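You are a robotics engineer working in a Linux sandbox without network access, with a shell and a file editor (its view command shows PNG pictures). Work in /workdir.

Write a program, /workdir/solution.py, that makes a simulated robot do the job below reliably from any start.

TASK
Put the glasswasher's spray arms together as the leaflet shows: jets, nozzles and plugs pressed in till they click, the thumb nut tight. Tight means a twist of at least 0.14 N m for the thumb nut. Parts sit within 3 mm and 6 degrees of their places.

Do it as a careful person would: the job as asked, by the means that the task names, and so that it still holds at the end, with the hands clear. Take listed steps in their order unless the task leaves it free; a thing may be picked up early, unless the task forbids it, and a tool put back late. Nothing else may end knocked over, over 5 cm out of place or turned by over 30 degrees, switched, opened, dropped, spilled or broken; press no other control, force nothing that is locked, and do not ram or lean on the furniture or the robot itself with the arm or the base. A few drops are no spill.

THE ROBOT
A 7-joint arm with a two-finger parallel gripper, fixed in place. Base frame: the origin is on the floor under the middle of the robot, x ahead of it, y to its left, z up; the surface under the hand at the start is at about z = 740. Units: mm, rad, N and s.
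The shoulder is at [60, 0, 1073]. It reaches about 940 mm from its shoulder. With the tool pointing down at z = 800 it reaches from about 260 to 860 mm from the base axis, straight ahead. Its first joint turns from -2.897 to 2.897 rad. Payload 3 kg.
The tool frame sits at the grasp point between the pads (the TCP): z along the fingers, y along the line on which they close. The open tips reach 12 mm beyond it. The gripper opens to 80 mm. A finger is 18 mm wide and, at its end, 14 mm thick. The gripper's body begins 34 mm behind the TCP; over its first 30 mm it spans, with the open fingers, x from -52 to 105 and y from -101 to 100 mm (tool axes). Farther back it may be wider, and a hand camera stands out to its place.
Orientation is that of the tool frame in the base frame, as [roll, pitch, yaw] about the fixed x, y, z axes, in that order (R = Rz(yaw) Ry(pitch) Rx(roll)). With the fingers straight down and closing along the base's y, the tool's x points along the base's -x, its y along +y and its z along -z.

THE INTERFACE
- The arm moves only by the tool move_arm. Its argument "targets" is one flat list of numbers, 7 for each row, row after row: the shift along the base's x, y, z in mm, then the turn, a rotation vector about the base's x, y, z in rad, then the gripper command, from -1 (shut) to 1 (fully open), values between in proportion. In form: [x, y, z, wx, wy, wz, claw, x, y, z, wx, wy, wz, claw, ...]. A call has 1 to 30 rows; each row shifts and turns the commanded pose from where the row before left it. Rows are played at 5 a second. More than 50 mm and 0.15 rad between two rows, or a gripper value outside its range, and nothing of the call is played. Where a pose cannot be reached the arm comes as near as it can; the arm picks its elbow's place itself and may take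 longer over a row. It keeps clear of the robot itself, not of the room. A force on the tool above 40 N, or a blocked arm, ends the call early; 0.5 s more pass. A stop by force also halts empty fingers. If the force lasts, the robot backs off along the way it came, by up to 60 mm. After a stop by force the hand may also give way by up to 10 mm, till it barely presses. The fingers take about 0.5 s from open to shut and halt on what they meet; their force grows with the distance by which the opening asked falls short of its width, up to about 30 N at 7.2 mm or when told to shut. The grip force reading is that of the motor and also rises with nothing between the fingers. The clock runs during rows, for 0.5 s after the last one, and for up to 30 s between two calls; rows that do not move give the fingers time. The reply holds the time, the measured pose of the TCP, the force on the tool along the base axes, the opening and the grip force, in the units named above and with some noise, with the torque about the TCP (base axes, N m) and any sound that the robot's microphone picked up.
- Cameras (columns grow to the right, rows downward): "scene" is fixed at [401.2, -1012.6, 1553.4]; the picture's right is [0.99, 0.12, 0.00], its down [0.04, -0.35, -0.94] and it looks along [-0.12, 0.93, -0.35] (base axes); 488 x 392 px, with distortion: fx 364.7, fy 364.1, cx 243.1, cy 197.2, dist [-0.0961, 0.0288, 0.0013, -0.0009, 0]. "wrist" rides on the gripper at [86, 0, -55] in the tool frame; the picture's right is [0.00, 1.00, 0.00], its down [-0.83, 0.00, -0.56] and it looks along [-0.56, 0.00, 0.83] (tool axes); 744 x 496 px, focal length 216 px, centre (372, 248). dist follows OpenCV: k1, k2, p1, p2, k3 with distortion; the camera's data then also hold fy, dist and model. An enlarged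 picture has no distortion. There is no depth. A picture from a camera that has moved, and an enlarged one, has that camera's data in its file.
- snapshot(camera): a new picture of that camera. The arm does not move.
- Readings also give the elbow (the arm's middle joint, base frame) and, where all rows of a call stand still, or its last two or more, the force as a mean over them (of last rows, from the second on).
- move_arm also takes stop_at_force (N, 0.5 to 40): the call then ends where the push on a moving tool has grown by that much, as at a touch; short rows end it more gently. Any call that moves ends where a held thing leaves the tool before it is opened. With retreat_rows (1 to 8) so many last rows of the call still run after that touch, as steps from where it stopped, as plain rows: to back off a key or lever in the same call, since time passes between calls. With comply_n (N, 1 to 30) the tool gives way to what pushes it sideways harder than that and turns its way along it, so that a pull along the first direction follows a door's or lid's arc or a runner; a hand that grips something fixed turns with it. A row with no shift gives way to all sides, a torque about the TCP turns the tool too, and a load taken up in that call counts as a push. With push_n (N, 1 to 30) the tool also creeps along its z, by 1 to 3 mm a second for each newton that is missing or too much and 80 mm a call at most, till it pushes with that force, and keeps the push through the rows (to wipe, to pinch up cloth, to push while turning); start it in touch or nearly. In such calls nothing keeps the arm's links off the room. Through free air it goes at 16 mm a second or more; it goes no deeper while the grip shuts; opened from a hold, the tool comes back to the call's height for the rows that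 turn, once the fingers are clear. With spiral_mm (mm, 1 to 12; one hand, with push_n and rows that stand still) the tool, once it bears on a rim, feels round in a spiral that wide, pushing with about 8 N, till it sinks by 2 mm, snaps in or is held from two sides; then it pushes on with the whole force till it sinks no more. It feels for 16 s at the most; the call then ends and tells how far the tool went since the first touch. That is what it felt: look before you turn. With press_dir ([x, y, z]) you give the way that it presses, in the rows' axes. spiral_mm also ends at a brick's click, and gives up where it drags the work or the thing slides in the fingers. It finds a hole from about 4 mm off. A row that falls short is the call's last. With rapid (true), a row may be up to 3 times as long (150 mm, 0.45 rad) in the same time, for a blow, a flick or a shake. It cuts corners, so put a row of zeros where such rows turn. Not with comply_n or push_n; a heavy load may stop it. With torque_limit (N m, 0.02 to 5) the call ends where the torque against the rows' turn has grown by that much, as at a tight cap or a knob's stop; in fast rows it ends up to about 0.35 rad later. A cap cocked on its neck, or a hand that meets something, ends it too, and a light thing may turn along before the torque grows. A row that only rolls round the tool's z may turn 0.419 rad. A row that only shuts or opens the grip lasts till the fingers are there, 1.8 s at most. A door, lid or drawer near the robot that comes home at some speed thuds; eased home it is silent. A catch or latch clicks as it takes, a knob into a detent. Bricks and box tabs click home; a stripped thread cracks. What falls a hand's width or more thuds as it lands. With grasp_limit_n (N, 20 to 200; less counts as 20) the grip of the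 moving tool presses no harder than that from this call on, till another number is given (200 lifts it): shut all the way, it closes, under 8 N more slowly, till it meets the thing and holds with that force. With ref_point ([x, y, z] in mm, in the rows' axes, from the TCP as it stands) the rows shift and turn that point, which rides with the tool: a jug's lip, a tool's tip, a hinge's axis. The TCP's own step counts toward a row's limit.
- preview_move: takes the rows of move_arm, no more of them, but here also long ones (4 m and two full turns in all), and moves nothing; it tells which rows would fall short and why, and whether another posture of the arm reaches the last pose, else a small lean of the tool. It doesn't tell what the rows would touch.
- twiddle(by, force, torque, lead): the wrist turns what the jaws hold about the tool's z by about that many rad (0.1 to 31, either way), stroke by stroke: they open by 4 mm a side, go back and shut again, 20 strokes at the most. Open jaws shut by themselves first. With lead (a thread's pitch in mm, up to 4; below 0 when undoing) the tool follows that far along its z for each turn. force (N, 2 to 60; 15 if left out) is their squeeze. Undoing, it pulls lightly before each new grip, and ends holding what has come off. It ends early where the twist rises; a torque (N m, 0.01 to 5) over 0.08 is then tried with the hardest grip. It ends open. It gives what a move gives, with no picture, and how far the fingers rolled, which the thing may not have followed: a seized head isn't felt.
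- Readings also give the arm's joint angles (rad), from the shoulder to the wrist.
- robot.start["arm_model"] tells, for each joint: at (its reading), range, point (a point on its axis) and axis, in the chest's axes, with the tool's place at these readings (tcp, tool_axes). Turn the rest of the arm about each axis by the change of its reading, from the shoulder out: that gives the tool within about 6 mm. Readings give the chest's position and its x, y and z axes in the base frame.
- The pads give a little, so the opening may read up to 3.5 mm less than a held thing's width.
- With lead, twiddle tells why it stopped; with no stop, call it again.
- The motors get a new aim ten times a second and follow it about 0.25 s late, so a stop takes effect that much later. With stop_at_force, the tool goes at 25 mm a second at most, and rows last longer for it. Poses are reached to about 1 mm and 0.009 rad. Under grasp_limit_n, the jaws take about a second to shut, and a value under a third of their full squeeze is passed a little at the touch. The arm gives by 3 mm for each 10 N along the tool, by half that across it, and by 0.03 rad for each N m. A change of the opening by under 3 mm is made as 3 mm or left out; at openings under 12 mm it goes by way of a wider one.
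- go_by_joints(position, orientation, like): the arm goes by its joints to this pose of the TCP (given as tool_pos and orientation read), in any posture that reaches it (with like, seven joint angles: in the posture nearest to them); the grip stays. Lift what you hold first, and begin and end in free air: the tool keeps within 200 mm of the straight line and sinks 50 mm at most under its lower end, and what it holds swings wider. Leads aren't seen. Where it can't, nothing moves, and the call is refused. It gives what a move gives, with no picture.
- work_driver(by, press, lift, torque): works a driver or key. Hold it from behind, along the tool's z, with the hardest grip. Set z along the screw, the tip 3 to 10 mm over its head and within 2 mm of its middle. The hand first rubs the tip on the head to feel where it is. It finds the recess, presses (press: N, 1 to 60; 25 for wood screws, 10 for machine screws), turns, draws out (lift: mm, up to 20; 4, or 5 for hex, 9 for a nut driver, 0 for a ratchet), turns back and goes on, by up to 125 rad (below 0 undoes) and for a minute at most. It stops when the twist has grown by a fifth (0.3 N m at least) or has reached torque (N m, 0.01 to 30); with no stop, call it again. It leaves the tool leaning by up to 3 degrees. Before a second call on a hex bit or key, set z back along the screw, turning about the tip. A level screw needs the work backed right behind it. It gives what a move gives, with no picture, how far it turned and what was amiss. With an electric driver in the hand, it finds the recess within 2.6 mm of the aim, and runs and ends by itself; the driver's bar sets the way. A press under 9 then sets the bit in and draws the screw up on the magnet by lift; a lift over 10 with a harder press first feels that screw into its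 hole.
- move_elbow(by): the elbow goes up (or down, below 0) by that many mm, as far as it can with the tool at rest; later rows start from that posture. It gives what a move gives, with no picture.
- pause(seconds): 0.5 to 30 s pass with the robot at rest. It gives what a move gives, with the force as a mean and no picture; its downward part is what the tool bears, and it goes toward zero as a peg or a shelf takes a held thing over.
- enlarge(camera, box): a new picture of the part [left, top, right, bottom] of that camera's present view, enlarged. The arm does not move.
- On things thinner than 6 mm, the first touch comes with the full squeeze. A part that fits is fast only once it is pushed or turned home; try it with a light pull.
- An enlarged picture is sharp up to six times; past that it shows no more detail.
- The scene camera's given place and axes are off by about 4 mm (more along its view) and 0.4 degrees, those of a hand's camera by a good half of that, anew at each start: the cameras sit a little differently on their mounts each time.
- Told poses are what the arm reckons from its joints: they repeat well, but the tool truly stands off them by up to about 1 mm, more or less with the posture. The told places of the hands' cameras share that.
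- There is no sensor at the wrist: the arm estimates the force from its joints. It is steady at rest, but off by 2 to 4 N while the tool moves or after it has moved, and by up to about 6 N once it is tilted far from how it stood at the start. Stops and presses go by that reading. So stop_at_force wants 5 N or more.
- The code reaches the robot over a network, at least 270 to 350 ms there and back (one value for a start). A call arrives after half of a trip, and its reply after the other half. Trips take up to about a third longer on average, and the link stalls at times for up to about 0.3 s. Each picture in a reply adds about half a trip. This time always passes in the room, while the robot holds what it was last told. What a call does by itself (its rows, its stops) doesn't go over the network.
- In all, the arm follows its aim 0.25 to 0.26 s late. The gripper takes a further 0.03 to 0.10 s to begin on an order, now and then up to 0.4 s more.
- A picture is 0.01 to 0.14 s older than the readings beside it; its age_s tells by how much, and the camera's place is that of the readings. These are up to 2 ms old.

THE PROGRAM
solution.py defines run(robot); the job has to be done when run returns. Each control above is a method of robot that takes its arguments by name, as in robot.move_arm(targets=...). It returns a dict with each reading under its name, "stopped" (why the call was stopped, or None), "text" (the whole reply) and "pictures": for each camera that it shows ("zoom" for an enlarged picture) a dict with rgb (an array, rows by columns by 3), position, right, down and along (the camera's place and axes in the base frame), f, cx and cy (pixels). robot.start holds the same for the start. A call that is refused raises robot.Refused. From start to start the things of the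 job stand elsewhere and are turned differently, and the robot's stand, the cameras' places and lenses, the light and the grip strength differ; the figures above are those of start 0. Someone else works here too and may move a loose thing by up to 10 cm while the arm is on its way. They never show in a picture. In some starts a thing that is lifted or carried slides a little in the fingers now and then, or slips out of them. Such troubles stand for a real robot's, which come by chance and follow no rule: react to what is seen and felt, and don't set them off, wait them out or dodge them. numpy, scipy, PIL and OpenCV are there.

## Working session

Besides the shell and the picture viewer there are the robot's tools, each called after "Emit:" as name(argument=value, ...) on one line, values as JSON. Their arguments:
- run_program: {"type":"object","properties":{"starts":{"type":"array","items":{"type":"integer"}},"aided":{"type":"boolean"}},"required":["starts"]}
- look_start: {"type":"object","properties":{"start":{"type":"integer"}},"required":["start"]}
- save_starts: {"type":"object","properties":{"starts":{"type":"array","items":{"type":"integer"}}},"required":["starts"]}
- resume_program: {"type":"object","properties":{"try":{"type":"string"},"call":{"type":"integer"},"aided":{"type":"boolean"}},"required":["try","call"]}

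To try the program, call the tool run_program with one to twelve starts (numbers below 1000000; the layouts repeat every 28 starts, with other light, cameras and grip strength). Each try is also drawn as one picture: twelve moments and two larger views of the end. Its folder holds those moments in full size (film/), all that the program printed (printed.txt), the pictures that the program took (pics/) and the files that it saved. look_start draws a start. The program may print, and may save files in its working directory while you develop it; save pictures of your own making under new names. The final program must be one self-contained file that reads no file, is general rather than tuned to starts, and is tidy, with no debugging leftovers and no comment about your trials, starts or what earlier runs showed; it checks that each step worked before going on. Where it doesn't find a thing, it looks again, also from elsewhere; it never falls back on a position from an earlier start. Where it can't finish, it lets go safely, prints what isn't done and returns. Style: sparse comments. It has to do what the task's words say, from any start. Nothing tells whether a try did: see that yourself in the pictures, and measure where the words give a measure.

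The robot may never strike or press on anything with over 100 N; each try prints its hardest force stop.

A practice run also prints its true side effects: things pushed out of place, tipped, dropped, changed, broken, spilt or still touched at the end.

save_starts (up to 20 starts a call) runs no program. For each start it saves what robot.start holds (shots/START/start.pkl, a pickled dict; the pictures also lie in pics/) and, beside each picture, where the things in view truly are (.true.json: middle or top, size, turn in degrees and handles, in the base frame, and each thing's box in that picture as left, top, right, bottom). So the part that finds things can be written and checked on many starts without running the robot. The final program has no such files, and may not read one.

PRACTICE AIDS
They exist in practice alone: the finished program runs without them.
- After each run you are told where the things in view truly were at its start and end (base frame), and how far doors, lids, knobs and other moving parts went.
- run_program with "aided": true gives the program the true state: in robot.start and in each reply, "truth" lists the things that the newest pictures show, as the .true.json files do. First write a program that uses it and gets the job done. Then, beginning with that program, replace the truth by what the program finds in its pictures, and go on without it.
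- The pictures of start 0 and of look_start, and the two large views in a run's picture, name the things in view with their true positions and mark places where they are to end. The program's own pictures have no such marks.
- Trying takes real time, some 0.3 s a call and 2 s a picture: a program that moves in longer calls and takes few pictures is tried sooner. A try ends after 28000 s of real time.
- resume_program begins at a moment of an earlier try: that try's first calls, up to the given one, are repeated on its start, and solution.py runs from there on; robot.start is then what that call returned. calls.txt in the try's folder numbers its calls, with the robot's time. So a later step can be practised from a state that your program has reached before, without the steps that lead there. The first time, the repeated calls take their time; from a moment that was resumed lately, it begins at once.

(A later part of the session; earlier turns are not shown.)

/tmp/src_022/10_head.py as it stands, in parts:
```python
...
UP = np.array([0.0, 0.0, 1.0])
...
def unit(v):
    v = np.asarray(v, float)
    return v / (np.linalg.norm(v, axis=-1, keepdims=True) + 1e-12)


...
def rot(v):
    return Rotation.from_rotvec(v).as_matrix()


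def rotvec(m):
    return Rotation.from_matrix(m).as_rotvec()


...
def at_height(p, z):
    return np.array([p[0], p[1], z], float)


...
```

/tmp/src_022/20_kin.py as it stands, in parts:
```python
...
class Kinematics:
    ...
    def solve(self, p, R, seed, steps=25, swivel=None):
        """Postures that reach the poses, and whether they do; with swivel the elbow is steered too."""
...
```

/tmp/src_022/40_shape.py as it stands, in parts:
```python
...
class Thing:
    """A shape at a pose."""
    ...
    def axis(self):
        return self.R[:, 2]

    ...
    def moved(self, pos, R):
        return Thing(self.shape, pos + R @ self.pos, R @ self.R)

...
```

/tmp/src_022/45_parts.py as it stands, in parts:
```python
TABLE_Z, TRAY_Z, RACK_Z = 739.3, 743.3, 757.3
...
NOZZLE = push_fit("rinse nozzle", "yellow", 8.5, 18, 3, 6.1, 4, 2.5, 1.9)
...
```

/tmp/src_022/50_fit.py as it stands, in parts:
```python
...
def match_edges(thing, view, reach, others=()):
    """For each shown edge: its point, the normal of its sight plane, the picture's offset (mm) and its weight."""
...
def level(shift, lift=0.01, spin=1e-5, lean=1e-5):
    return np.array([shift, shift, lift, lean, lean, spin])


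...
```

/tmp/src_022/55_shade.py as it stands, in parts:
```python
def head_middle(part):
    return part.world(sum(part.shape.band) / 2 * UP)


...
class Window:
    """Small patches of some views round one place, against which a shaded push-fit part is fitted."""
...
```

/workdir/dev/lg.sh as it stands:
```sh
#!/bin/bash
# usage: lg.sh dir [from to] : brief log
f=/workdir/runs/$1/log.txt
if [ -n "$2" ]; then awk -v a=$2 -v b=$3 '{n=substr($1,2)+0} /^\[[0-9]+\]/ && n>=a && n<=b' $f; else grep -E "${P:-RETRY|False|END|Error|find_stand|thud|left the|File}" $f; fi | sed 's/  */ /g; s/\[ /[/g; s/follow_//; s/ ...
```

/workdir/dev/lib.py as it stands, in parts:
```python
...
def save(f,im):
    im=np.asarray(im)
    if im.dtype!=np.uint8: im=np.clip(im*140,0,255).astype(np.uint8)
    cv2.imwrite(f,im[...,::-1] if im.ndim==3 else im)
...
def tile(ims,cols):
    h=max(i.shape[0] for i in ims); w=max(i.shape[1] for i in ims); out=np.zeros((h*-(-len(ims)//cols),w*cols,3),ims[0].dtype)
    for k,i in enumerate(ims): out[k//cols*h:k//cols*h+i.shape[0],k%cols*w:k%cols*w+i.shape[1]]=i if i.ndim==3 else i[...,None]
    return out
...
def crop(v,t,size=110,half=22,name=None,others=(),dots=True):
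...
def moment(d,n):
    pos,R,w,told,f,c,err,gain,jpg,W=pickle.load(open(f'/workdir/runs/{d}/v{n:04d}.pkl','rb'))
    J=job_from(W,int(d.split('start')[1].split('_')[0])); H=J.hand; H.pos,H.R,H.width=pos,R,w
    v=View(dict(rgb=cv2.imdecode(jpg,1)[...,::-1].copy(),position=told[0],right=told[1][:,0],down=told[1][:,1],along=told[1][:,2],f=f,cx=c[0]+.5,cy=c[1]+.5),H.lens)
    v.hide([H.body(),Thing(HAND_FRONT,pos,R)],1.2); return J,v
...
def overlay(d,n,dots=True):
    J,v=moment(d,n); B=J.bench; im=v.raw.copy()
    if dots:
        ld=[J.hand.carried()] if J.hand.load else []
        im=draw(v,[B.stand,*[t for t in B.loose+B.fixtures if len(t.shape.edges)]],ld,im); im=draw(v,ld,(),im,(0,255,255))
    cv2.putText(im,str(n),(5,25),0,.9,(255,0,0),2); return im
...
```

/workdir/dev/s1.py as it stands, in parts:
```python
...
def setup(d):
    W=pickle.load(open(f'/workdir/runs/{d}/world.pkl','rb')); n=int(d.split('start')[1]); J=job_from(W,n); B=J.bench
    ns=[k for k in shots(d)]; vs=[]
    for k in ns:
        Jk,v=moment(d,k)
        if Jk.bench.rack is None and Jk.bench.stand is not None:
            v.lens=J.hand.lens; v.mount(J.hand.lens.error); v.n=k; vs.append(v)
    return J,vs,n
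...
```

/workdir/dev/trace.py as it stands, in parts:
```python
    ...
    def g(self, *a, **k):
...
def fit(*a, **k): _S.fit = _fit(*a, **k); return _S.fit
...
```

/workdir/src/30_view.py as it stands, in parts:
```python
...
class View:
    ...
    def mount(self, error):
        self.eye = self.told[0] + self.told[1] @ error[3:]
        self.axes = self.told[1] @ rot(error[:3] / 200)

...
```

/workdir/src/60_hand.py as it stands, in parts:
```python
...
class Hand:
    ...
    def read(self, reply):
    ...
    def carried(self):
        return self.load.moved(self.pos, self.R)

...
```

View /workdir/pics/m.png

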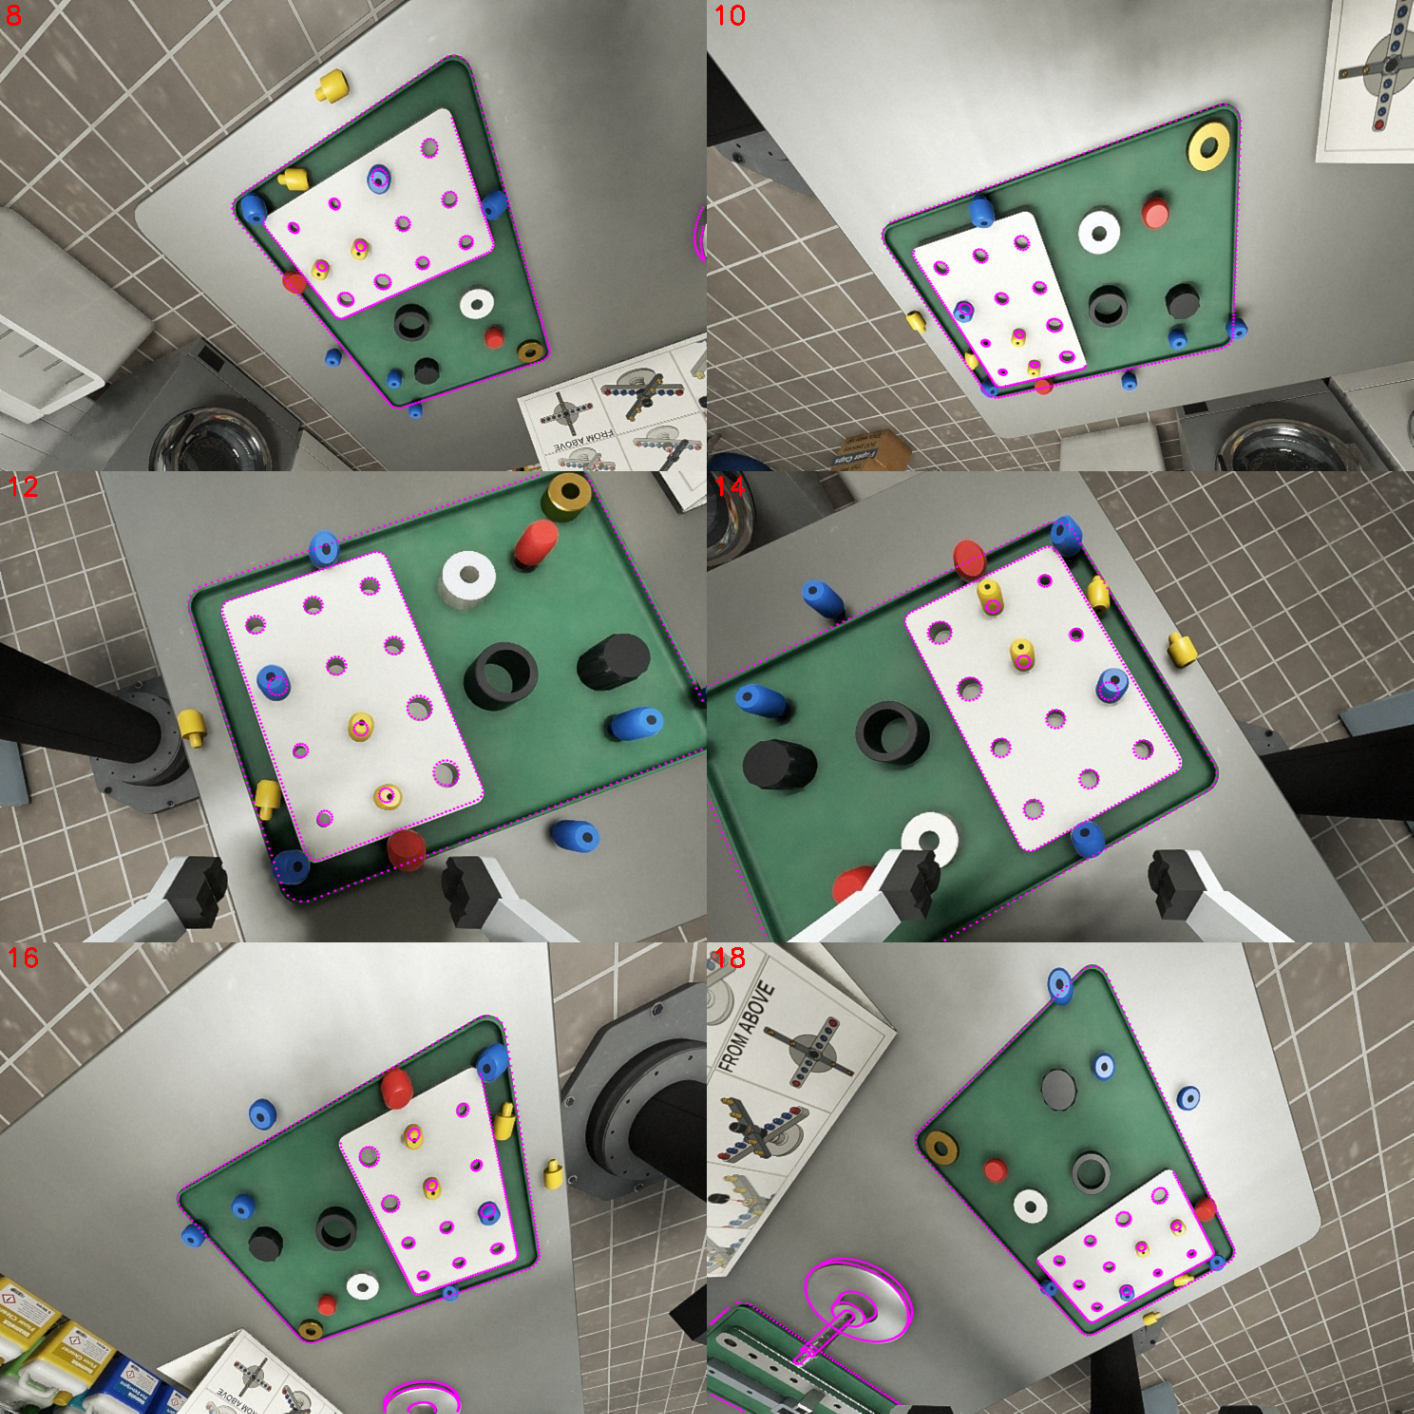

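```bash
cd /workdir; cat > dev/c2.py <<'E'
import sys; sys.path.insert(0,'/workdir/dev')
from s1 import *
def cal(lens, views, rack, fs, zs=0.5, perview=0.0, lean=0.003):
    n=len(views)
    prior = np.diag(1 / np.square(np.r_[level(20, zs, 0.2, lean), 1.0, 1.0, 1.0, 3.0, 3.0, 3.0, 1.0, fs, np.tile([1e-4]*3+[perview+1e-4]*3,n)]))
    start = Thing(rack.shape, at_height(rack.pos, RACK_Z), rack.R); f0=[v.f for v in views]; k=0; pv=np.zeros((n,6)); N=14+6*n
    for reach in (6, 5, 4, 3, 2, 1.5, 1, 1,1):
        rows = []
        for i,view in enumerate(views):
            points, normals, offset, weight, pixel = match_edges(rack, view, reach, [])
            camera = [np.cross(points - view.eye, normals) @ view.axes / 200, normals @ view.axes]
            r=points-view.eye; lat=r-np.outer(r@view.axes[:,2],view.axes[:,2])
            own=np.zeros((len(points),6*n)); own[:,6*i:6*i+6]=-np.hstack(camera)
            rows.append(np.column_stack([normals, np.cross(points - rack.pos, normals), -np.hstack(camera), pixel,(lat*normals).sum(1)/100,own, offset, weight, np.hypot(0.2, 0.3 * pixel),np.full(len(points),i)]))
        rows = np.vstack(rows)
        jac, (offset, weight, noise,idx) = rows[:, :N], rows[:, N:].T
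        drift, step = np.r_[rack.pos - start.pos, rotvec(rack.R @ start.R.T), lens.error, 0,k,pv.ravel()], np.zeros(N)
        for width in (reach / 2, reach / 3, reach / 4):
            w = weight / (1 + ((offset - jac @ step) / np.maximum(width, 1.5 * noise)) ** 2) ** 2 / (6 * noise) ** 2
            step = np.linalg.solve(jac.T * w @ jac + prior, jac.T @ (w * offset) - prior @ drift)
        rack.pos, rack.R, lens.error = rack.pos + step[:3], rot(step[3:6]) @ rack.R, lens.error + step[6:12]; k+=step[13]; pv+=step[14:].reshape(n,6)
        for view,f,e in zip(views,f0,pv): view.mount(lens.error+e); view.f=f*(1+k/100)
    ok=weight * (np.abs(offset - jac @ step) < 2 * noise)
    print('  fs',fs,'zs',zs,'pv',perview,'err',lens.error,'f%%%.2f'%k,'z%.1f'%rack.pos[2],'lean',np.degrees(rack.axis[:2]),'bias%.2f'%step[12],'s%.2f'%ok.mean(),np.array([ok[idx==i].mean() for i in range(n)]))
    if perview: print('    ',[ (v.axes@e[3:]).round(1).tolist() for v,e in zip(views,pv)])
for d in sys.argv[1:]:
    print(d)
    for kw in (dict(fs=1e-4),dict(fs=1.5),dict(fs=1e-4,zs=3),dict(fs=1.5,zs=3),dict(fs=1e-4,perview=.7)):
        J,vs,n=setup(d); cal(J.hand.lens,vs,J.bench.rack,**kw)
E
export OMP_NUM_THREADS=1; python3 dev/c2.py 024_start40 024_start48 024_start49 024_start41 024_start44 024_start42 024_start43; cat runs/024_start40/pics/*.json | head -c 900; ls runs/024_start40/pics | head -3
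```

```text
024_start40
  fs 0.0001 zs 0.5 pv 0.0 err [-0.99  1.91 -0.92  0.04 -0.07  3.86] f%0.00 z757.1 lean [0.01 0.11] bias0.36 s0.69 [0.88 0.79 0.45 0.71 0.58 0.79]
  fs 1.5 zs 0.5 pv 0.0 err [-0.69  1.85 -0.81  0.11  0.43  1.36] f%0.99 z757.2 lean [0.01 0.06] bias0.36 s0.68 [0.89 0.83 0.42 0.57 0.64 0.84]
  fs 0.0001 zs 3 pv 0.0 err [-0.65  1.92 -0.86  0.01  0.3   4.43] f%0.00 z756.5 lean [0.01 0.08] bias0.37 s0.69 [0.86 0.81 0.46 0.67 0.61 0.78]
  fs 1.5 zs 3 pv 0.0 err [-0.5   1.83 -0.72  0.1   0.62  1.88] f%0.93 z756.8 lean [0.02 0.04] bias0.36 s0.68 [0.88 0.83 0.43 0.54 0.63 0.85]
  fs 0.0001 zs 0.5 pv 0.7 err [-0.94  1.01 -0.32  1.32 -0.35  5.07] f%0.00 z757.1 lean [0.07 0.  ] bias0.45 s0.88 [0.89 0.87 0.87 0.9  0.89 0.87]
     [[0.2, -0.4, 0.0], [0.6, -0.5, 0.3], [-0.6, 1.1, 0.1], [0.7, 0.7, 0.2], [-0.7, -0.5, -0.2], [-0.2, -0.5, 0.1]]
024_start48
  fs 0.0001 zs 0.5 pv 0.0 err [ 0.1   0.4   0.45 -1.8   0.03 -3.21] f%-0.00 z757.1 lean [-0.22  0.09] bias0.28 s0.76 [0.55 0.8  0.92 0.61 0.84 0.84]
  fs 1.5 zs 0.5 pv 0.0 err [-0.01  0.4   0.54 -1.91 -0.14 -2.09] f%-0.52 z757.1 lean [-0.25  0.1 ] bias0.29 s0.77 [0.59 0.78 0.92 0.71 0.8  0.79]
  fs 0.0001 zs 3 pv 0.0 err [ 0.37  0.41  0.39 -1.75  0.36 -2.64] f%-0.00 z756.7 lean [-0.2   0.08] bias0.29 s0.75 [0.5  0.79 0.92 0.58 0.86 0.86]
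  fs 1.5 zs 3 pv 0.0 err [ 0.34  0.48  0.46 -1.95  0.29 -1.15] f%-0.56 z756.4 lean [-0.22  0.1 ] bias0.31 s0.76 [0.47 0.78 0.92 0.71 0.86 0.81]
  fs 0.0001 zs 0.5 pv 0.7 err [ 0.49  0.47  0.43 -1.99  0.4  -2.18] f%0.00 z757.1 lean [-0.17  0.04] bias0.30 s0.89 [0.91 0.82 0.92 0.92 0.9  0.87]
     [[-0.1, -0.5, -0.4], [0.1, -0.3, 0.1], [0.1, 0.5, 0.6], [0.4, 0.6, -0.1], [-0.5, -0.1, 0.1], [-0.0, -0.3, 0.1]]
024_start49
  fs 0.0001 zs 0.5 pv 0.0 err [-0.7   0.86  0.85 -0.66 -1.82 -4.01] f%-0.00 z757.0 lean [-0.    0.11] bias0.34 s0.76 [0.74 0.6  0.85 0.88 0.65 0.77]
  fs 1.5 zs 0.5 pv 0.0 err [-0.77  0.83  0.87 -0.64 -1.88 -2.95] f%-0.54 z757.0 lean [-0.01  0.11] bias0.40 s0.75 [0.79 0.57 0.85 0.86 0.66 0.71]
  fs 0.0001 zs 3 pv 0.0 err [-0.1   0.92  0.87 -0.7  -1.07 -2.66] f%-0.00 z755.9 lean [0.02 0.11] bias0.37 s0.74 [0.49 0.71 0.83 0.87 0.68 0.79]
  fs 1.5 zs 3 pv 0.0 err [-0.09  0.92  0.86 -0.71 -1.03 -1.31] f%-0.56 z755.7 lean [0.01 0.13] bias0.42 s0.73 [0.51 0.72 0.84 0.86 0.69 0.75]
  fs 0.0001 zs 0.5 pv 0.7 err [-0.35  0.75  0.61 -0.29 -1.11 -3.51] f%0.00 z756.9 lean [0.  0.1] bias0.52 s0.82 [0.83 0.77 0.84 0.85 0.84 0.8 ]
     [[-0.1, -0.3, -0.3], [0.4, -0.2, 0.2], [-0.2, 0.4, 0.4], [0.5, 0.5, 0.4], [-0.6, -0.2, 0.1], [-0.0, -0.2, -0.1]]
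024_start41
  fs 0.0001 zs 0.5 pv 0.0 err [ 0.04  0.19  0.42 -1.48  0.58  4.38] f%0.00 z757.5 lean [0.02 0.03] bias0.57 s0.88 [0.88 0.86 0.89 0.88 0.9  0.88]
  fs 1.5 zs 0.5 pv 0.0 err [ 0.06  0.19  0.42 -1.49  0.59  4.18] f%0.09 z757.5 lean [0.02 0.03] bias0.57 s0.88 [0.88 0.86 0.88 0.88 0.9  0.88]
  fs 0.0001 zs 3 pv 0.0 err [-0.16  0.18  0.43 -1.48  0.34  4.  ] f%0.00 z757.8 lean [0.02 0.03] bias0.58 s0.88 [0.89 0.85 0.89 0.89 0.9  0.88]
  fs 1.5 zs 3 pv 0.0 err [-0.18  0.18  0.45 -1.5   0.32  3.42] f%0.22 z758.0 lean [0.02 0.03] bias0.56 s0.88 [0.88 0.85 0.88 0.88 0.9  0.88]
  fs 0.0001 zs 0.5 pv 0.7 err [ 0.16  0.09  0.27 -1.24  0.67  4.75] f%0.00 z757.4 lean [-0.01  0.02] bias0.59 s0.89 [0.9  0.85 0.89 0.89 0.9  0.87]
     [[0.0, -0.3, -0.2], [0.2, -0.0, 0.0], [-0.0, 0.2, -0.1], [0.1, 0.4, 0.2], [-0.1, -0.1, -0.1], [-0.1, -0.2, -0.0]]
024_start44
  fs 0.0001 zs 0.5 pv 0.0 err [ 0.87  0.85 -0.29  0.16 -0.    0.82] f%-0.00 z757.7 lean [ 0.1  -0.06] bias0.49 s0.91 [0.94 0.85 0.92 0.92 0.92 0.91]
  fs 1.5 zs 0.5 pv 0.0 err [ 0.86  0.86 -0.29  0.16 -0.01  0.92] f%-0.05 z757.7 lean [ 0.1  -0.06] bias0.49 s0.91 [0.94 0.85 0.92 0.92 0.92 0.91]
  fs 0.0001 zs 3 pv 0.0 err [ 0.48  0.85 -0.29  0.16 -0.44  0.14] f%0.00 z758.2 lean [ 0.11 -0.06] bias0.48 s0.92 [0.94 0.85 0.93 0.93 0.92 0.9 ]
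  fs 1.5 zs 3 pv 0.0 err [ 0.47  0.86 -0.3   0.16 -0.46 -0.17] f%0.11 z758.3 lean [ 0.11 -0.06] bias0.48 s0.91 [0.93 0.84 0.93 0.93 0.92 0.91]
  fs 0.0001 zs 0.5 pv 0.7 err [ 0.52  0.61 -0.1   0.46 -0.65  0.66] f%-0.00 z757.6 lean [ 0.07 -0.05] bias0.53 s0.92 [0.95 0.89 0.93 0.93 0.92 0.91]
     [[-0.2, 0.1, -0.0], [0.0, -0.1, 0.1], [0.1, -0.2, -0.4], [-0.4, 0.2, 0.2], [0.3, -0.2, -0.2], [0.1, 0.2, -0.2]]
024_start42
  fs 0.0001 zs 0.5 pv 0.0 err [-0.05 -0.47  0.09 -1.24 -4.57  2.28] f%-0.00 z757.5 lean [ 0.05 -0.01] bias0.50 s0.89 [0.91 0.87 0.9  0.9  0.9  0.89]
  fs 1.5 zs 0.5 pv 0.0 err [-0.06 -0.49  0.1  -1.23 -4.58  2.55] f%-0.11 z757.5 lean [ 0.05 -0.01] bias0.51 s0.89 [0.91 0.87 0.89 0.9  0.9  0.89]
  fs 0.0001 zs 3 pv 0.0 err [-0.21 -0.47  0.07 -1.25 -4.75  2.01] f%-0.00 z757.8 lean [ 0.05 -0.01] bias0.49 s0.89 [0.91 0.87 0.89 0.9  0.9  0.89]
  fs 1.5 zs 3 pv 0.0 err [-0.19 -0.47  0.08 -1.24 -4.73  2.18] f%-0.06 z757.7 lean [ 0.05 -0.01] bias0.50 s0.89 [0.91 0.87 0.89 0.9  0.9  0.89]
  fs 0.0001 zs 0.5 pv 0.7 err [ 0.12 -0.52  0.04 -1.12 -4.29  2.57] f%0.00 z757.4 lean [ 0.03 -0.01] bias0.51 s0.90 [0.91 0.87 0.9  0.9  0.91 0.9 ]
     [[-0.1, -0.1, -0.2], [-0.0, 0.0, 0.0], [0.1, 0.2, -0.1], [0.3, 0.1, 0.1], [-0.0, 0.1, -0.1], [-0.1, -0.2, 0.1]]
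024_start43
  fs 0.0001 zs 0.5 pv 0.0 err [ 0.25  0.81 -1.24  0.61 -1.69 -2.42] f%-0.00 z757.4 lean [ 0.03 -0.01] bias0.38 s0.89 [0.89 0.86 0.91 0.92 0.89 0.87]
  fs 1.5 zs 0.5 pv 0.0 err [ 0.23  0.81 -1.23  0.62 -1.71 -2.31] f%-0.05 z757.4 lean [ 0.03 -0.01] bias0.38 s0.89 [0.89 0.86 0.91 0.92 0.89 0.87]
  fs 0.0001 zs 3 pv 0.0 err [ 0.16  0.81 -1.23  0.61 -1.79 -2.56] f%0.00 z757.5 lean [ 0.03 -0.01] bias0.38 s0.89 [0.89 0.86 0.92 0.92 0.89 0.87]
  fs 1.5 zs 3 pv 0.0 err [ 0.16  0.81 -1.23  0.61 -1.79 -2.53] f%-0.02 z757.5 lean [ 0.03 -0.01] bias0.38 s0.89 [0.89 0.86 0.92 0.92 0.89 0.87]
  fs 0.0001 zs 0.5 pv 0.7 err [ 0.19  0.58 -0.44  0.68 -1.8  -2.31] f%-0.00 z757.3 lean [ 0.05 -0.01] bias0.39 s0.90 [0.89 0.88 0.92 0.93 0.9  0.88]
     [[-0.0, -0.2, -0.1], [0.2, 0.0, 0.2], [-0.2, -0.0, 0.0], [-0.4, 0.1, 0.1], [0.2, 0.1, -0.3], [0.2, -0.0, -0.0]]
{"position": [638.9, -1332.5, 1938.9], "right": [0.9708, 0.2401, 0.0], "down": [0.0982, -0.3971, -0.9125], "along": [-0.2191, 0.8858, -0.409], "f": 429.1, "cx": 243.1, "cy": 197.2, "fy": 428.4, "dist": [-0.0961, 0.0288, 0.0013, -0.0009, 0], "model": "radial", "age_s": 0.019}{"position": [379.4, 133.0, 1057.8], "right": [-0.003, 1.0, 0.007], "down": [0.8274, -0.0015, 0.5617], "along": [0.5617, 0.0075, -0.8273], "f": 216.1, "cx": 372.0, "cy": 248.0, "age_s": 0.023}{"position": [379.0, 105.3, 1297.9], "right": [-0.3148, 0.9492, 0.0006], "down": [0.8106, 0.2685, 0.5204], "along": [0.4938, 0.1643, -0.8539], "f": 216.1, "cx": 372.0, "cy": 248.0, "age_s": 0.038}{"position": [275.2, 413.8, 1254.4], "right": [-0.8871, 0.4616, 0.0006], "down": [0.3832, 0.7356, 0.5586], "along": [0.2574, 0.4957, -0.8295], "f": 216.1, "cx": 372.0, "cy": 248.0, "age_s": 0.022}{"position": [275.3, 413.6, 1254.5], "rig000_scene.json
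000_scene.png
000_wrist.json
```

```bash
cd /workdir; dev/lg.sh 024_start50 636 690; python3 -c "
exec(open('dev/lib.py').read())
ims=[overlay('024_start40',n) for n in (866,869,871,901)]+[overlay('024_start50',n) for n in (650,660)]
save('pics/m.png',cv2.resize(tile(ims,2),None,fx=.85,fy=.85,interpolation=cv2.INTER_AREA))"
```

```text
[637] read: [7.7 519.4 847.4] F[-3.6 -6.1 23.8] w0.0 [heard: snap] 
[639] press_home: True nozzle [0. 125.] 
[639] next_plan: clock 1197.0 nozzle [465.5 510.3 757.1] t0 s0.97 cost 0.05 w17 tilts 0/0 held [0. 0. 16.] lift 1.0 seat [-0. -125.] at [191. 691. 843.] 
[642] loose: True d[0.53 0.63 0.01] a0.0 s0.93 
[644] loose: True d[-0.01 0.05 -0.03] a0.0 s0.90 
[648] take: w15.8 
[650] load: d[-0.16 -0.37 -0.15] r0.8 s0.93 
[650] stand: False d[0. 0. 0.] r[0. 0. 0.] s0.72 
[653] find_stand: x [101.4 607.3 740.1] t0 s0.60 
[653] RETRY in bring: the hub was moved | [-31.4 558.1 1113.2] w15.8 None
[655] load: d[0.04 -0.59 0.1 ] r0.8 s0.93 
[655] stand: True d[-4.33 -0.16 0.25] r[-0.03 -0.02 2.84] s0.48 
[658] load: d[0.04 -0.26 -0. ] r0.6 s0.90 
[658] stand: True d[1.46 -1.81 -1.46] r[-0.15 0.15 -3.41] s0.48 
[660] load: d[-0.16 -0.32 -0.19] r0.5 s0.88 
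[660] stand: False d[0. 0. 0.] r[0. 0. 0.] s0.48 
[663] find_stand: x [99.8 605.1 738.5] t0 s0.75 
[663] RETRY in bring: the hub was moved | [-32.3 557.8 1113.4] w15.8 None
[666] load: d[-0.11 -0.02 -0.1 ] r0.1 s0.88 
[679] scan: [466.06 510.82 757.05] 70 new: [nozzle [465.7 509.4 757.3] t0 s0.93] gone: [] 
[679] next_plan: clock 1271.7 nozzle [465.7 509.4 757.3] t0 s0.93 cost 0.06 w17 tilts 0/0 held [0. 0. 16.] lift 1.0 seat [-0. -125.] at [189. 693. 843.] 
[682] loose: True d[-0.2 0.2 -0.04] a0.0 s0.93 
[684] loose: True d[-0.06 0.13 -0.04] a0.0 s0.92 
[688] take: w15.8 
[690] load: d[-0.23 -0.69 -0.02] r-0.7 s0.85 
[690] stand: True d[-0.42 0.99 -0.63] r[-0.05 0.04 -0.13] s0.96 
```

View /workdir/pics/m.png

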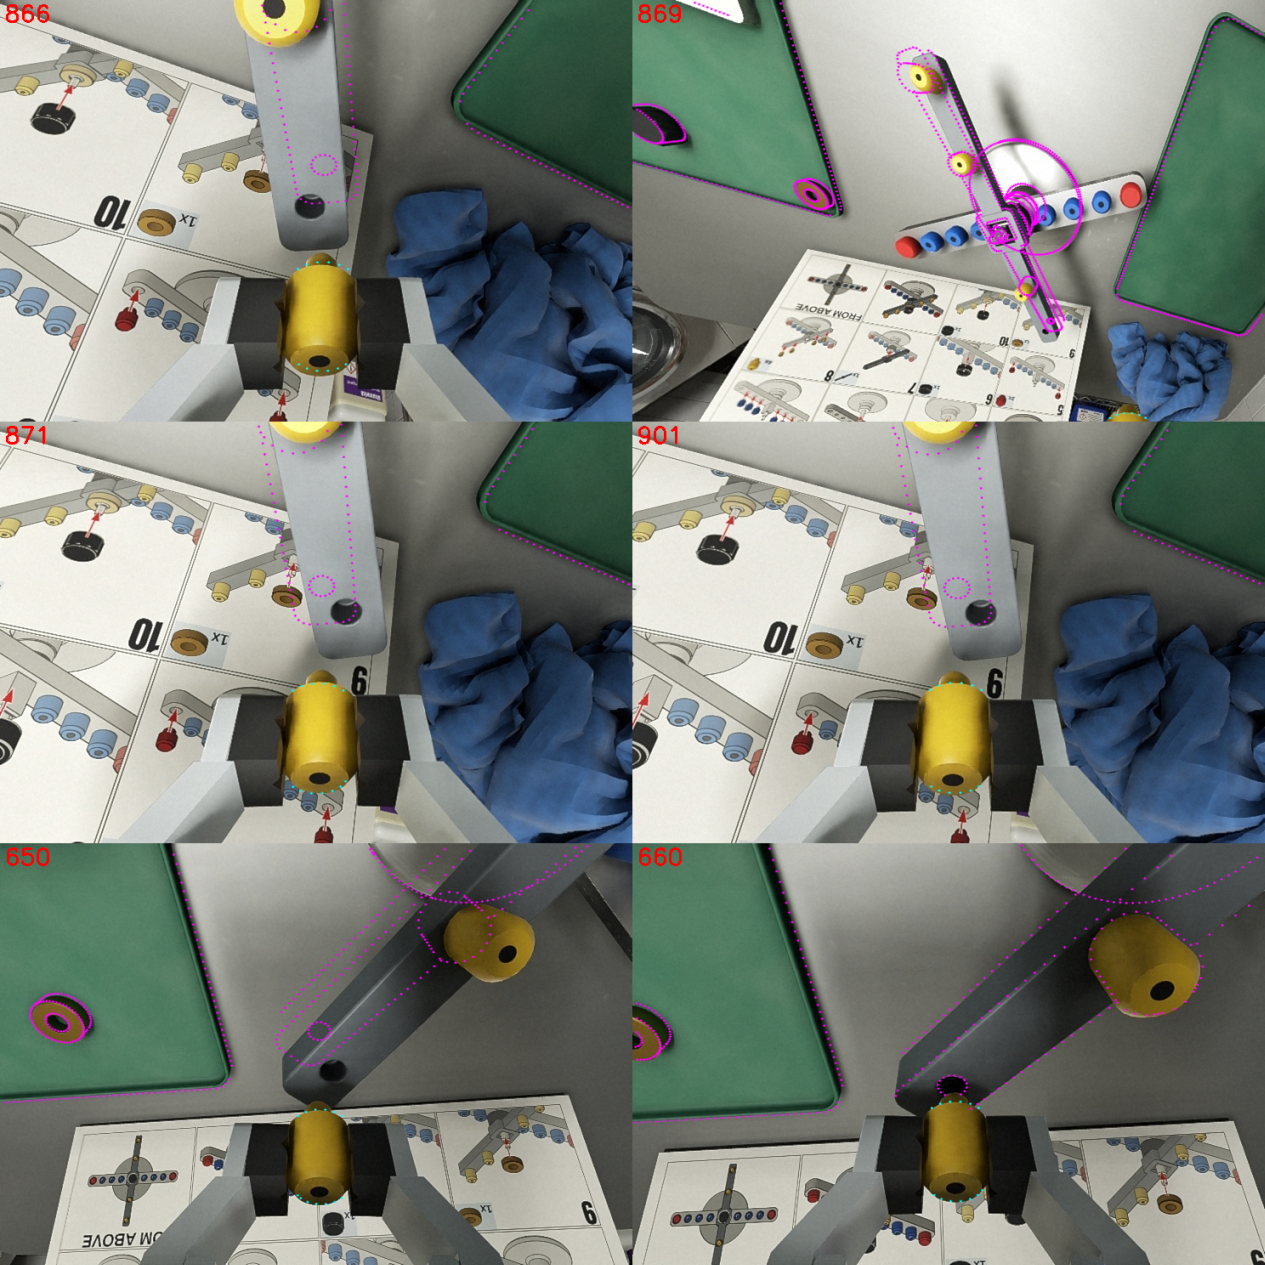

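```bash
cd /workdir; dev/lg.sh 024_start43 520 560; sed -n '/^\[533\]/,/^\[545\]/p' runs/024_start43/full.txt | cut -c1-140; echo; dev/lg.sh 024_start47 640 680;  sed -n '/^\[651\]/,/^\[662\]/p' runs/024_start47/full.txt | cut -c1-140
```

```text
[520] scan: [-172.31 516.57 752.05] 70 new: [nozzle [-172.3 517.2 753.1] t91 s0.93] gone: [] 
[520] next_plan: clock 952.5 nozzle [-172.3 517.2 753.1] t91 s0.93 cost 1.38 w17 tilts -23/68 held [-10. 0. 12.] lift 3.0 seat [0. 65.] at [14. 624. 844.] 
[524] loose: True d[0.14 -0.21 -0.22] a1.3 s0.96 
[526] loose: True d[-0.11 0.03 -0.21] a0.5 s0.95 
[530] take: w15.6 
[533] load: d[-8.12 -0.3 1.98] r0.8 s0.93 
[533] stand: True d[1.43 0.17 -0.47] r[0.01 -0.02 -0.1 ] s0.72 
[536] load: d[-7.93 -0.1 2.17] r0.1 s0.92 
[536] stand: True d[-0.07 0.07 0.21] r[-0.01 -0.05 -0. ] s0.73 
[539] lower_in: True (0, 0) height 2.0 F[-0.9 3.5 -4.7] 
[540] read: [9.8 617.5 867.5] F[-0.9 3.5 -4.6] w22.6 [heard: thud] 
[544] stand: True d[-1.33 0.97 -0.53] r[0.07 0.13 0.46] s0.69 
[544] seated: False nozzle [13.5 624.8 844.7] t0 s0.00 d[0.03 0.03 1.46] 
[547] stand: True d[0.27 0.14 0.13] r[0.03 -0.05 -0.16] s0.79 
[547] seated: False nozzle [13.7 625. 843.4] t0 s0.00 d[0. 0. 0.04] 
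[549] stand: True d[-0.93 -1.08 0.05] r[-0.03 0.07 0.01] s0.73 
[549] seated: False nozzle [12.9 623.9 843.4] t0 s0.00 d[-0. 0. -0.] 
[551] stand: True d[1.38 -0.28 0.39] r[-0.19 -0.03 -0.1 ] s0.70 
[551] seated: False nozzle [14.3 624.1 843.8] t0 s0.00 d[0. 0.01 0.18] 
[551] RETRY in press_home: the nozzle is not in its hole | [-0.5 622.2 1009.2] w0.0 None
[559] scan: [14.85 624.33 843.59] 170 new: [nozzle [30.8 804.6 748.4] t89 s0.96] gone: [] 
[559] next_plan: clock 1027.8 nozzle [30.8 804.6 748.4] t89 s0.96 cost 1.82 w28 tilts -17/-17 held [-0. 5. 8.] lift 0.8 seat None at [-173. 517. 752.] (7s)

[641] loose: True d[0.17 -0.02 -0.17] a0.5 s0.93 
[645] take: w15.5 
[649] load: d[-2.89 -0.57 0.13] r2.4 s0.93 
[649] stand: True d[-0.83 -0.92 0.33] r[-0.09 0.01 -0.48] s0.85 
[652] load: d[-2.94 -0.41 0.1 ] r2.3 s0.93 
[652] stand: True d[0.37 -0.04 0.26] r[0.06 -0.03 -0.16] s0.81 
[655] lower_in: True (0, 0) height 3.4 F[-1.3 0.4 0.9] 
[660] stand: True d[0.15 0.76 0.05] r[0.01 0.12 0.32] s0.62 
[660] seated: False nozzle [-27.5 533.1 846.8] t2 s-0.01 d[1.45 0.39 2.05] 
[663] stand: True d[0.11 0.42 -0.38] r[0.02 -0.1 -0.09] s0.71 
[663] seated: False nozzle [-28.4 533.7 846.6] t1 s-0.00 d[0.77 0.54 2.41] 
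[665] stand: True d[-0.23 0.1 -0.55] r[-0.01 -0.03 0.09] s0.74 
[665] seated: False nozzle [-29.5 534.2 841. ] t0 s0.00 d[-0.23 1.05 -2.66] 
[667] stand: True d[1.32 -0.03 -0.31] r[-0.03 -0.11 -0.09] s0.77 
[667] seated: False nozzle [-28.1 534.2 843.1] t2 s0.00 d[0.18 0.91 -0.16] 
[667] RETRY in press_home: the nozzle is not in its hole | [-44.5 528.9 1009.8] w0.0 None
[675] scan: [-29.89 532.3 844.55] 170 new: [nozzle [-23.7 545.3 853.2] t89 s0.95] gone: [] 
[675] next_plan: clock 1300.9 nozzle [-23.7 545.3 853.2] t89 s0.95 cost 1.48 w17 tilts -13/76 held [-10. 0. 10.] lift 3.0 seat [0. 125.] at [-28. 533. 843.] 
[678] loose: True d[-0.15 0.75 0.1 ] a1.3 s0.95 
[680] loose: True d[-0.04 -0.1 0.12] a0.9 s0.87 
[651] 1252.8 [-32.2 526.2 874.6] F[-1.7  0.1  1.5] M[ 0.13  0.48 -0.21] w15.3 
[653] 1254.8 [-32.1 526.1 871.9] F[-0.3  0.6  3.1] M[-0.08  0.54 -0.07] w15.3 
[654] 1257.6 [-31.9 526.1 858.3] F[1.8 4.7 2.7] M[-0.09  0.58  0.01] w15.3 
[655] 1259.3 [-32.5 525.5 864.4] F[-1.3  0.4  0.9] M[ 0.07  0.47 -0.19] w15.3 
[656] 1260.5 [-32.9 526.1 864.1] F[-1.5  0.3  1.6] M[ 0.06  0.48 -0.15] w23.3 
[657] 1262.0 [-32.9 525.8 883.9] F[0.1 1.9 1.7] M[ 0.02  0.61 -0.05] w23.3 
[658] 1263.2 [-32.5 526.1 918.9] F[0.1 1.6 0.8] M[ 0.05  0.47 -0.2 ] w23.3 
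[659] 1267.6 [-30.1 532.5 905.8] F[-1.1 -0.9  0.3] M[ 0.15 -0.16  0.05] w23.3 
[661] 1270.0 [-29.8 531.7 975. ] F[-1.7  0.4 -1.6] M[ 0.06 -0.23 -0.04] w0.0 
[662] 1271.3 [ -27.8  517.6 1009.7] F[-0.5  0.4 -1.2] M[ 0.01 -0.02 -0.04] w0.0 
```

```bash
cd /workdir; sed -n '/^\[532\]/,/^\[543\]/p' runs/024_start43/full.txt | cut -c1-140; python3 -c "
exec(open('dev/lib.py').read())
ims=[overlay('024_start43',n) for n in (533,536,544)]+[overlay('024_start47',n) for n in (649,652,660)]
save('pics/m.png',cv2.resize(tile(ims,3),None,fx=.7,fy=.7,interpolation=cv2.INTER_AREA))"
```

```text
[532] 978.8 [  8.5 617.6 907.2] F[-0.9  3.4 -4.1] M[ 0.06  0.   -0.83] w15.6 
[534] 980.6 [  9.9 617.4 898.7] F[-1.9  4.1 -4.4] M[ 0.1  -0.07 -0.8 ] w15.6 
[535] 982.2 [ 11.2 618.9 879.9] F[-1.7  3.6 -4.4] M[ 0.11 -0.03 -0.73] w15.6 
[537] 984.3 [ 10.  617.8 876.5] F[-1.5  3.3 -3.6] M[ 0.06 -0.03 -0.67] w15.6 
[538] 986.8 [  9.9 618.2 866.1] F[-1.1  3.2 -3. ] M[ 0.03 -0.09 -0.56] w15.6 
[539] 988.1 [ 10.  617.4 867.4] F[-0.9  3.5 -4.7] M[ 0.07 -0.16 -0.68] w15.6 
[540] 989.4 [  9.8 617.5 867.5] F[-0.9  3.5 -4.6] M[ 0.06 -0.16 -0.69] w22.6 
[541] 990.8 [  9.8 617.5 887.9] F[-1.1  3.2 -3.4] M[-0.05 -0.07 -0.82] w22.6 
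[542] 992.1 [ 10.  616.9 923. ] F[-0.3  1.9 -3.5] M[ 0.01 -0.01 -0.61] w22.6 
[543] 996.1 [ 15.  624.2 904.8] F[ 1.  -0.1 -0.3] M[ 0.12  0.07 -0.05] w22.6 
```

View /workdir/pics/m.png

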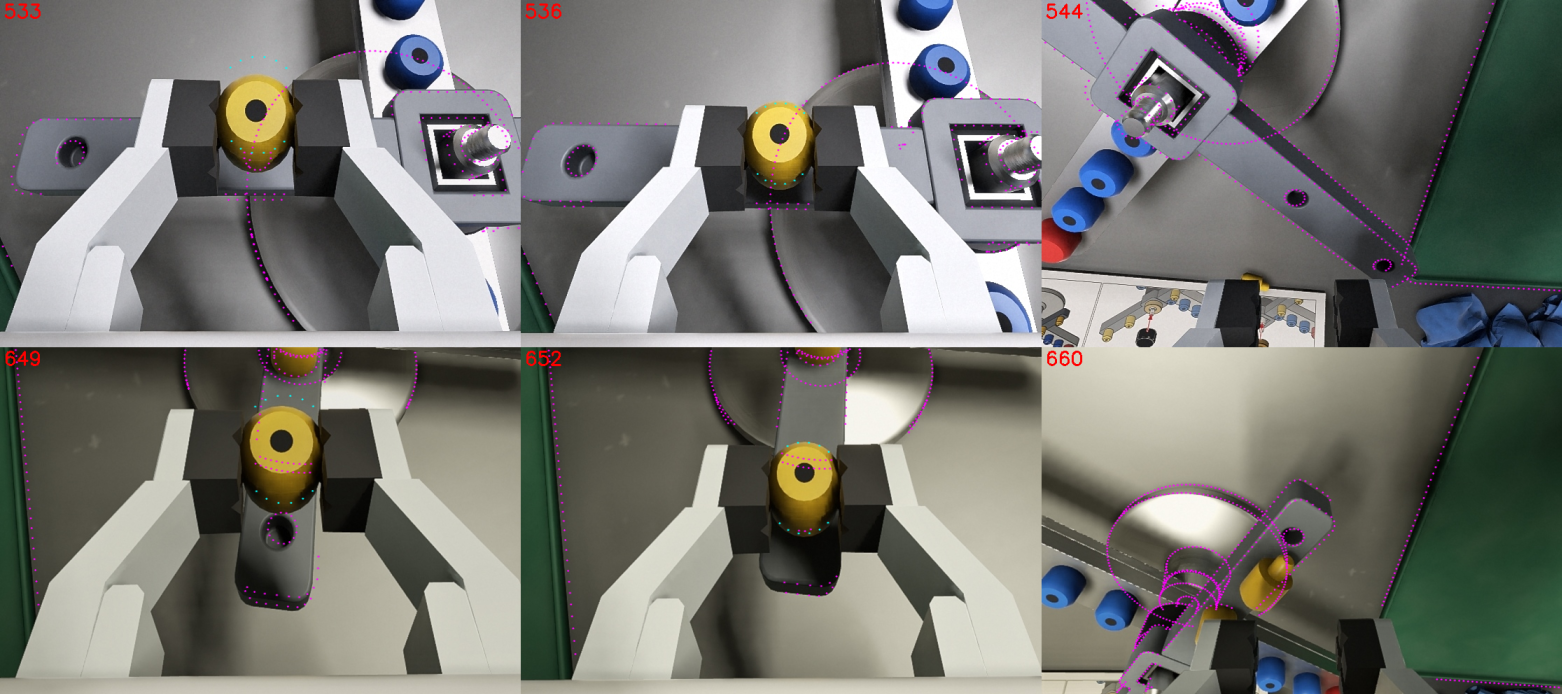

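```bash
cd /workdir; grep -E "look_past_load|next_plan" runs/024_start43/log.txt | sed 's/  */ /g' | grep -A2 "nozzle" | cut -c1-170; cat > /tmp/h.py <<'E'
exec(open('/workdir/dev/lib.py').read())
ims=[]
for d,n,m in (('024_start43',533,536),('024_start47',649,652)):
    J,_=moment(d,n); g=J.hand.load; J,v=moment(d,m); H=J.hand; start=g.moved(H.pos,H.R); side=H.R[:,1]; across=unit(np.cross(start.pos-v.eye,side))
    print(d,'ray',unit(start.pos-v.eye),'held',g.pos)
    w=Window(NOZZLE,head_middle(H.carried()),[v],[],0.6)
    for slide in (-3,0,2.5,5,8,12):
        t=Thing(NOZZLE,start.pos-slide*UP,start.R); w.fit(t,8,[0.7,1,2,.005,.08,.005],np.column_stack([np.cross(side,across),side,across]))
        print(slide,'s%.3f'%t.support,'stray %.1f'%((t.pos+slide*UP-start.pos)@across),(t.pos-start.pos)@H.R,'dz %.1f'%(t.pos-start.pos)[2],'r%.1f'%np.degrees(rotvec(t.R@start.R.T)@side))
        ims.append(crop(v,t,220,20))
save('/workdir/pics/m.png',tile(ims,6))
E
python3 /tmp/h.py
```

```text
[377] next_plan: ===== clock 676.1 rinse nozzle [511.9 504.4 754.6] t96 s0.94 cost 2.70 w17 tilts -6/90 held [-8. 0. 10.] lift 4.5 seat [ -0. -125.] at [163. 506. 844.] 
[392] look_past_load: d[-2.45 0.3 0.15] r0.3 s0.95 
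[395] look_past_load: d[-2.74 -0.22 -0.27] r-0.1 s0.95 
[424] next_plan: ===== clock 754.8 rinse nozzle [472.8 430.8 752.6] t90 s0.92 cost 1.72 w28 tilts 0/0 held [-3. -5. 6.] lift 0.8 seat None at [-172. 516. 752.] (10s)
[451] next_plan: ===== clock 818.3 rinse nozzle [-170.9 513.8 752.8] t90 s0.95 cost 1.46 w17 tilts -14/76 held [-10. 0. 10.] lift 3.0 seat [ -0. -65.] at [116. 544. 844.]
[465] look_past_load: d[-2.88 1.05 0.15] r1.4 s0.86 
[468] look_past_load: d[-2.94 1.47 0.1 ] r1.5 s0.88 
[492] next_plan: ===== clock 888.3 rinse nozzle [363.3 432.1 752.7] t91 s0.95 cost 1.65 w28 tilts 17/17 held [-5. 5. 9.] lift 0.8 seat None at [-172. 517. 752.] (9s)
[520] next_plan: ===== clock 952.5 rinse nozzle [-172.3 517.2 753.1] t91 s0.93 cost 1.38 w17 tilts -23/68 held [-10. 0. 12.] lift 3.0 seat [ 0. 65.] at [ 14. 624. 844.] 
[533] look_past_load: d[-8.12 -0.3 1.98] r0.8 s0.93 
[536] look_past_load: d[-7.93 -0.1 2.17] r0.1 s0.92 
[559] next_plan: ===== clock 1027.8 rinse nozzle [ 30.8 804.6 748.4] t89 s0.96 cost 1.82 w28 tilts -17/-17 held [-0. 5. 8.] lift 0.8 seat None at [-173. 517. 752.] (7s)
[586] next_plan: ===== clock 1090.3 rinse nozzle [-175.1 513.8 752.7] t90 s0.95 cost 1.39 w17 tilts -22/68 held [-10. 0. 12.] lift 3.0 seat [ 0. 65.] at [ 14. 624. 844.] 
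[597] look_past_load: d[-0.23 0.13 -0.21] r-0.0 s0.94 
[600] look_past_load: d[-0.37 -0.02 -0.4 ] r-0.1 s0.95 
[618] next_plan: ===== clock 1146.2 rinse nozzle [466.7 503.4 757.4] t0 s0.96 cost 0.05 w17 tilts 0/0 held [ 0. 0. 16.] lift 1.0 seat [ 0. 125.] at [-34. 661. 844.] 
[629] look_past_load: d[-0.89 1.57 -0.78] r-0.6 s0.82 
[632] look_past_load: d[-1.01 1.41 -1.03] r-0.1 s0.82 
024_start43 ray [ 0.13  0.17 -0.98] held [-9.28  0.   13.33]
-3 s0.926 stray 3.5 [ 0.6  -0.34 -3.93] dz 2.1 r1.4
0 s0.935 stray 3.1 [-1.88 -0.35 -2.43] dz -0.8 r0.7
2.5 s0.940 stray 2.4 [-3.74 -0.32 -0.97] dz -3.1 r0.7
5 s0.929 stray 1.8 [-5.62 -0.25  0.52] dz -5.4 r0.9
8 s0.925 stray 1.1 [-7.93 -0.14  2.18] dz -8.2 r0.2
12 s0.899 stray 0.3 [-11.04  -0.14   4.37] dz -11.9 r-0.7
024_start47 ray [ 0.15  0.28 -0.95] held [-10.94   0.    10.82]
-3 s0.926 stray 3.0 [ 1.01 -0.49 -3.16] dz 1.9 r2.1
0 s0.928 stray 1.7 [-1.11 -0.49 -1.34] dz -0.7 r2.5
2.5 s0.927 stray 0.8 [-2.94 -0.43  0.11] dz -2.9 r2.4
5 s0.916 stray -0.2 [-4.76 -0.37  1.59] dz -5.0 r2.6
8 s0.911 stray -1.3 [-6.91 -0.2   3.35] dz -7.6 r2.3
12 s0.887 stray -2.8 [-9.87 -0.17  5.62] dz -11.1 r1.7
```

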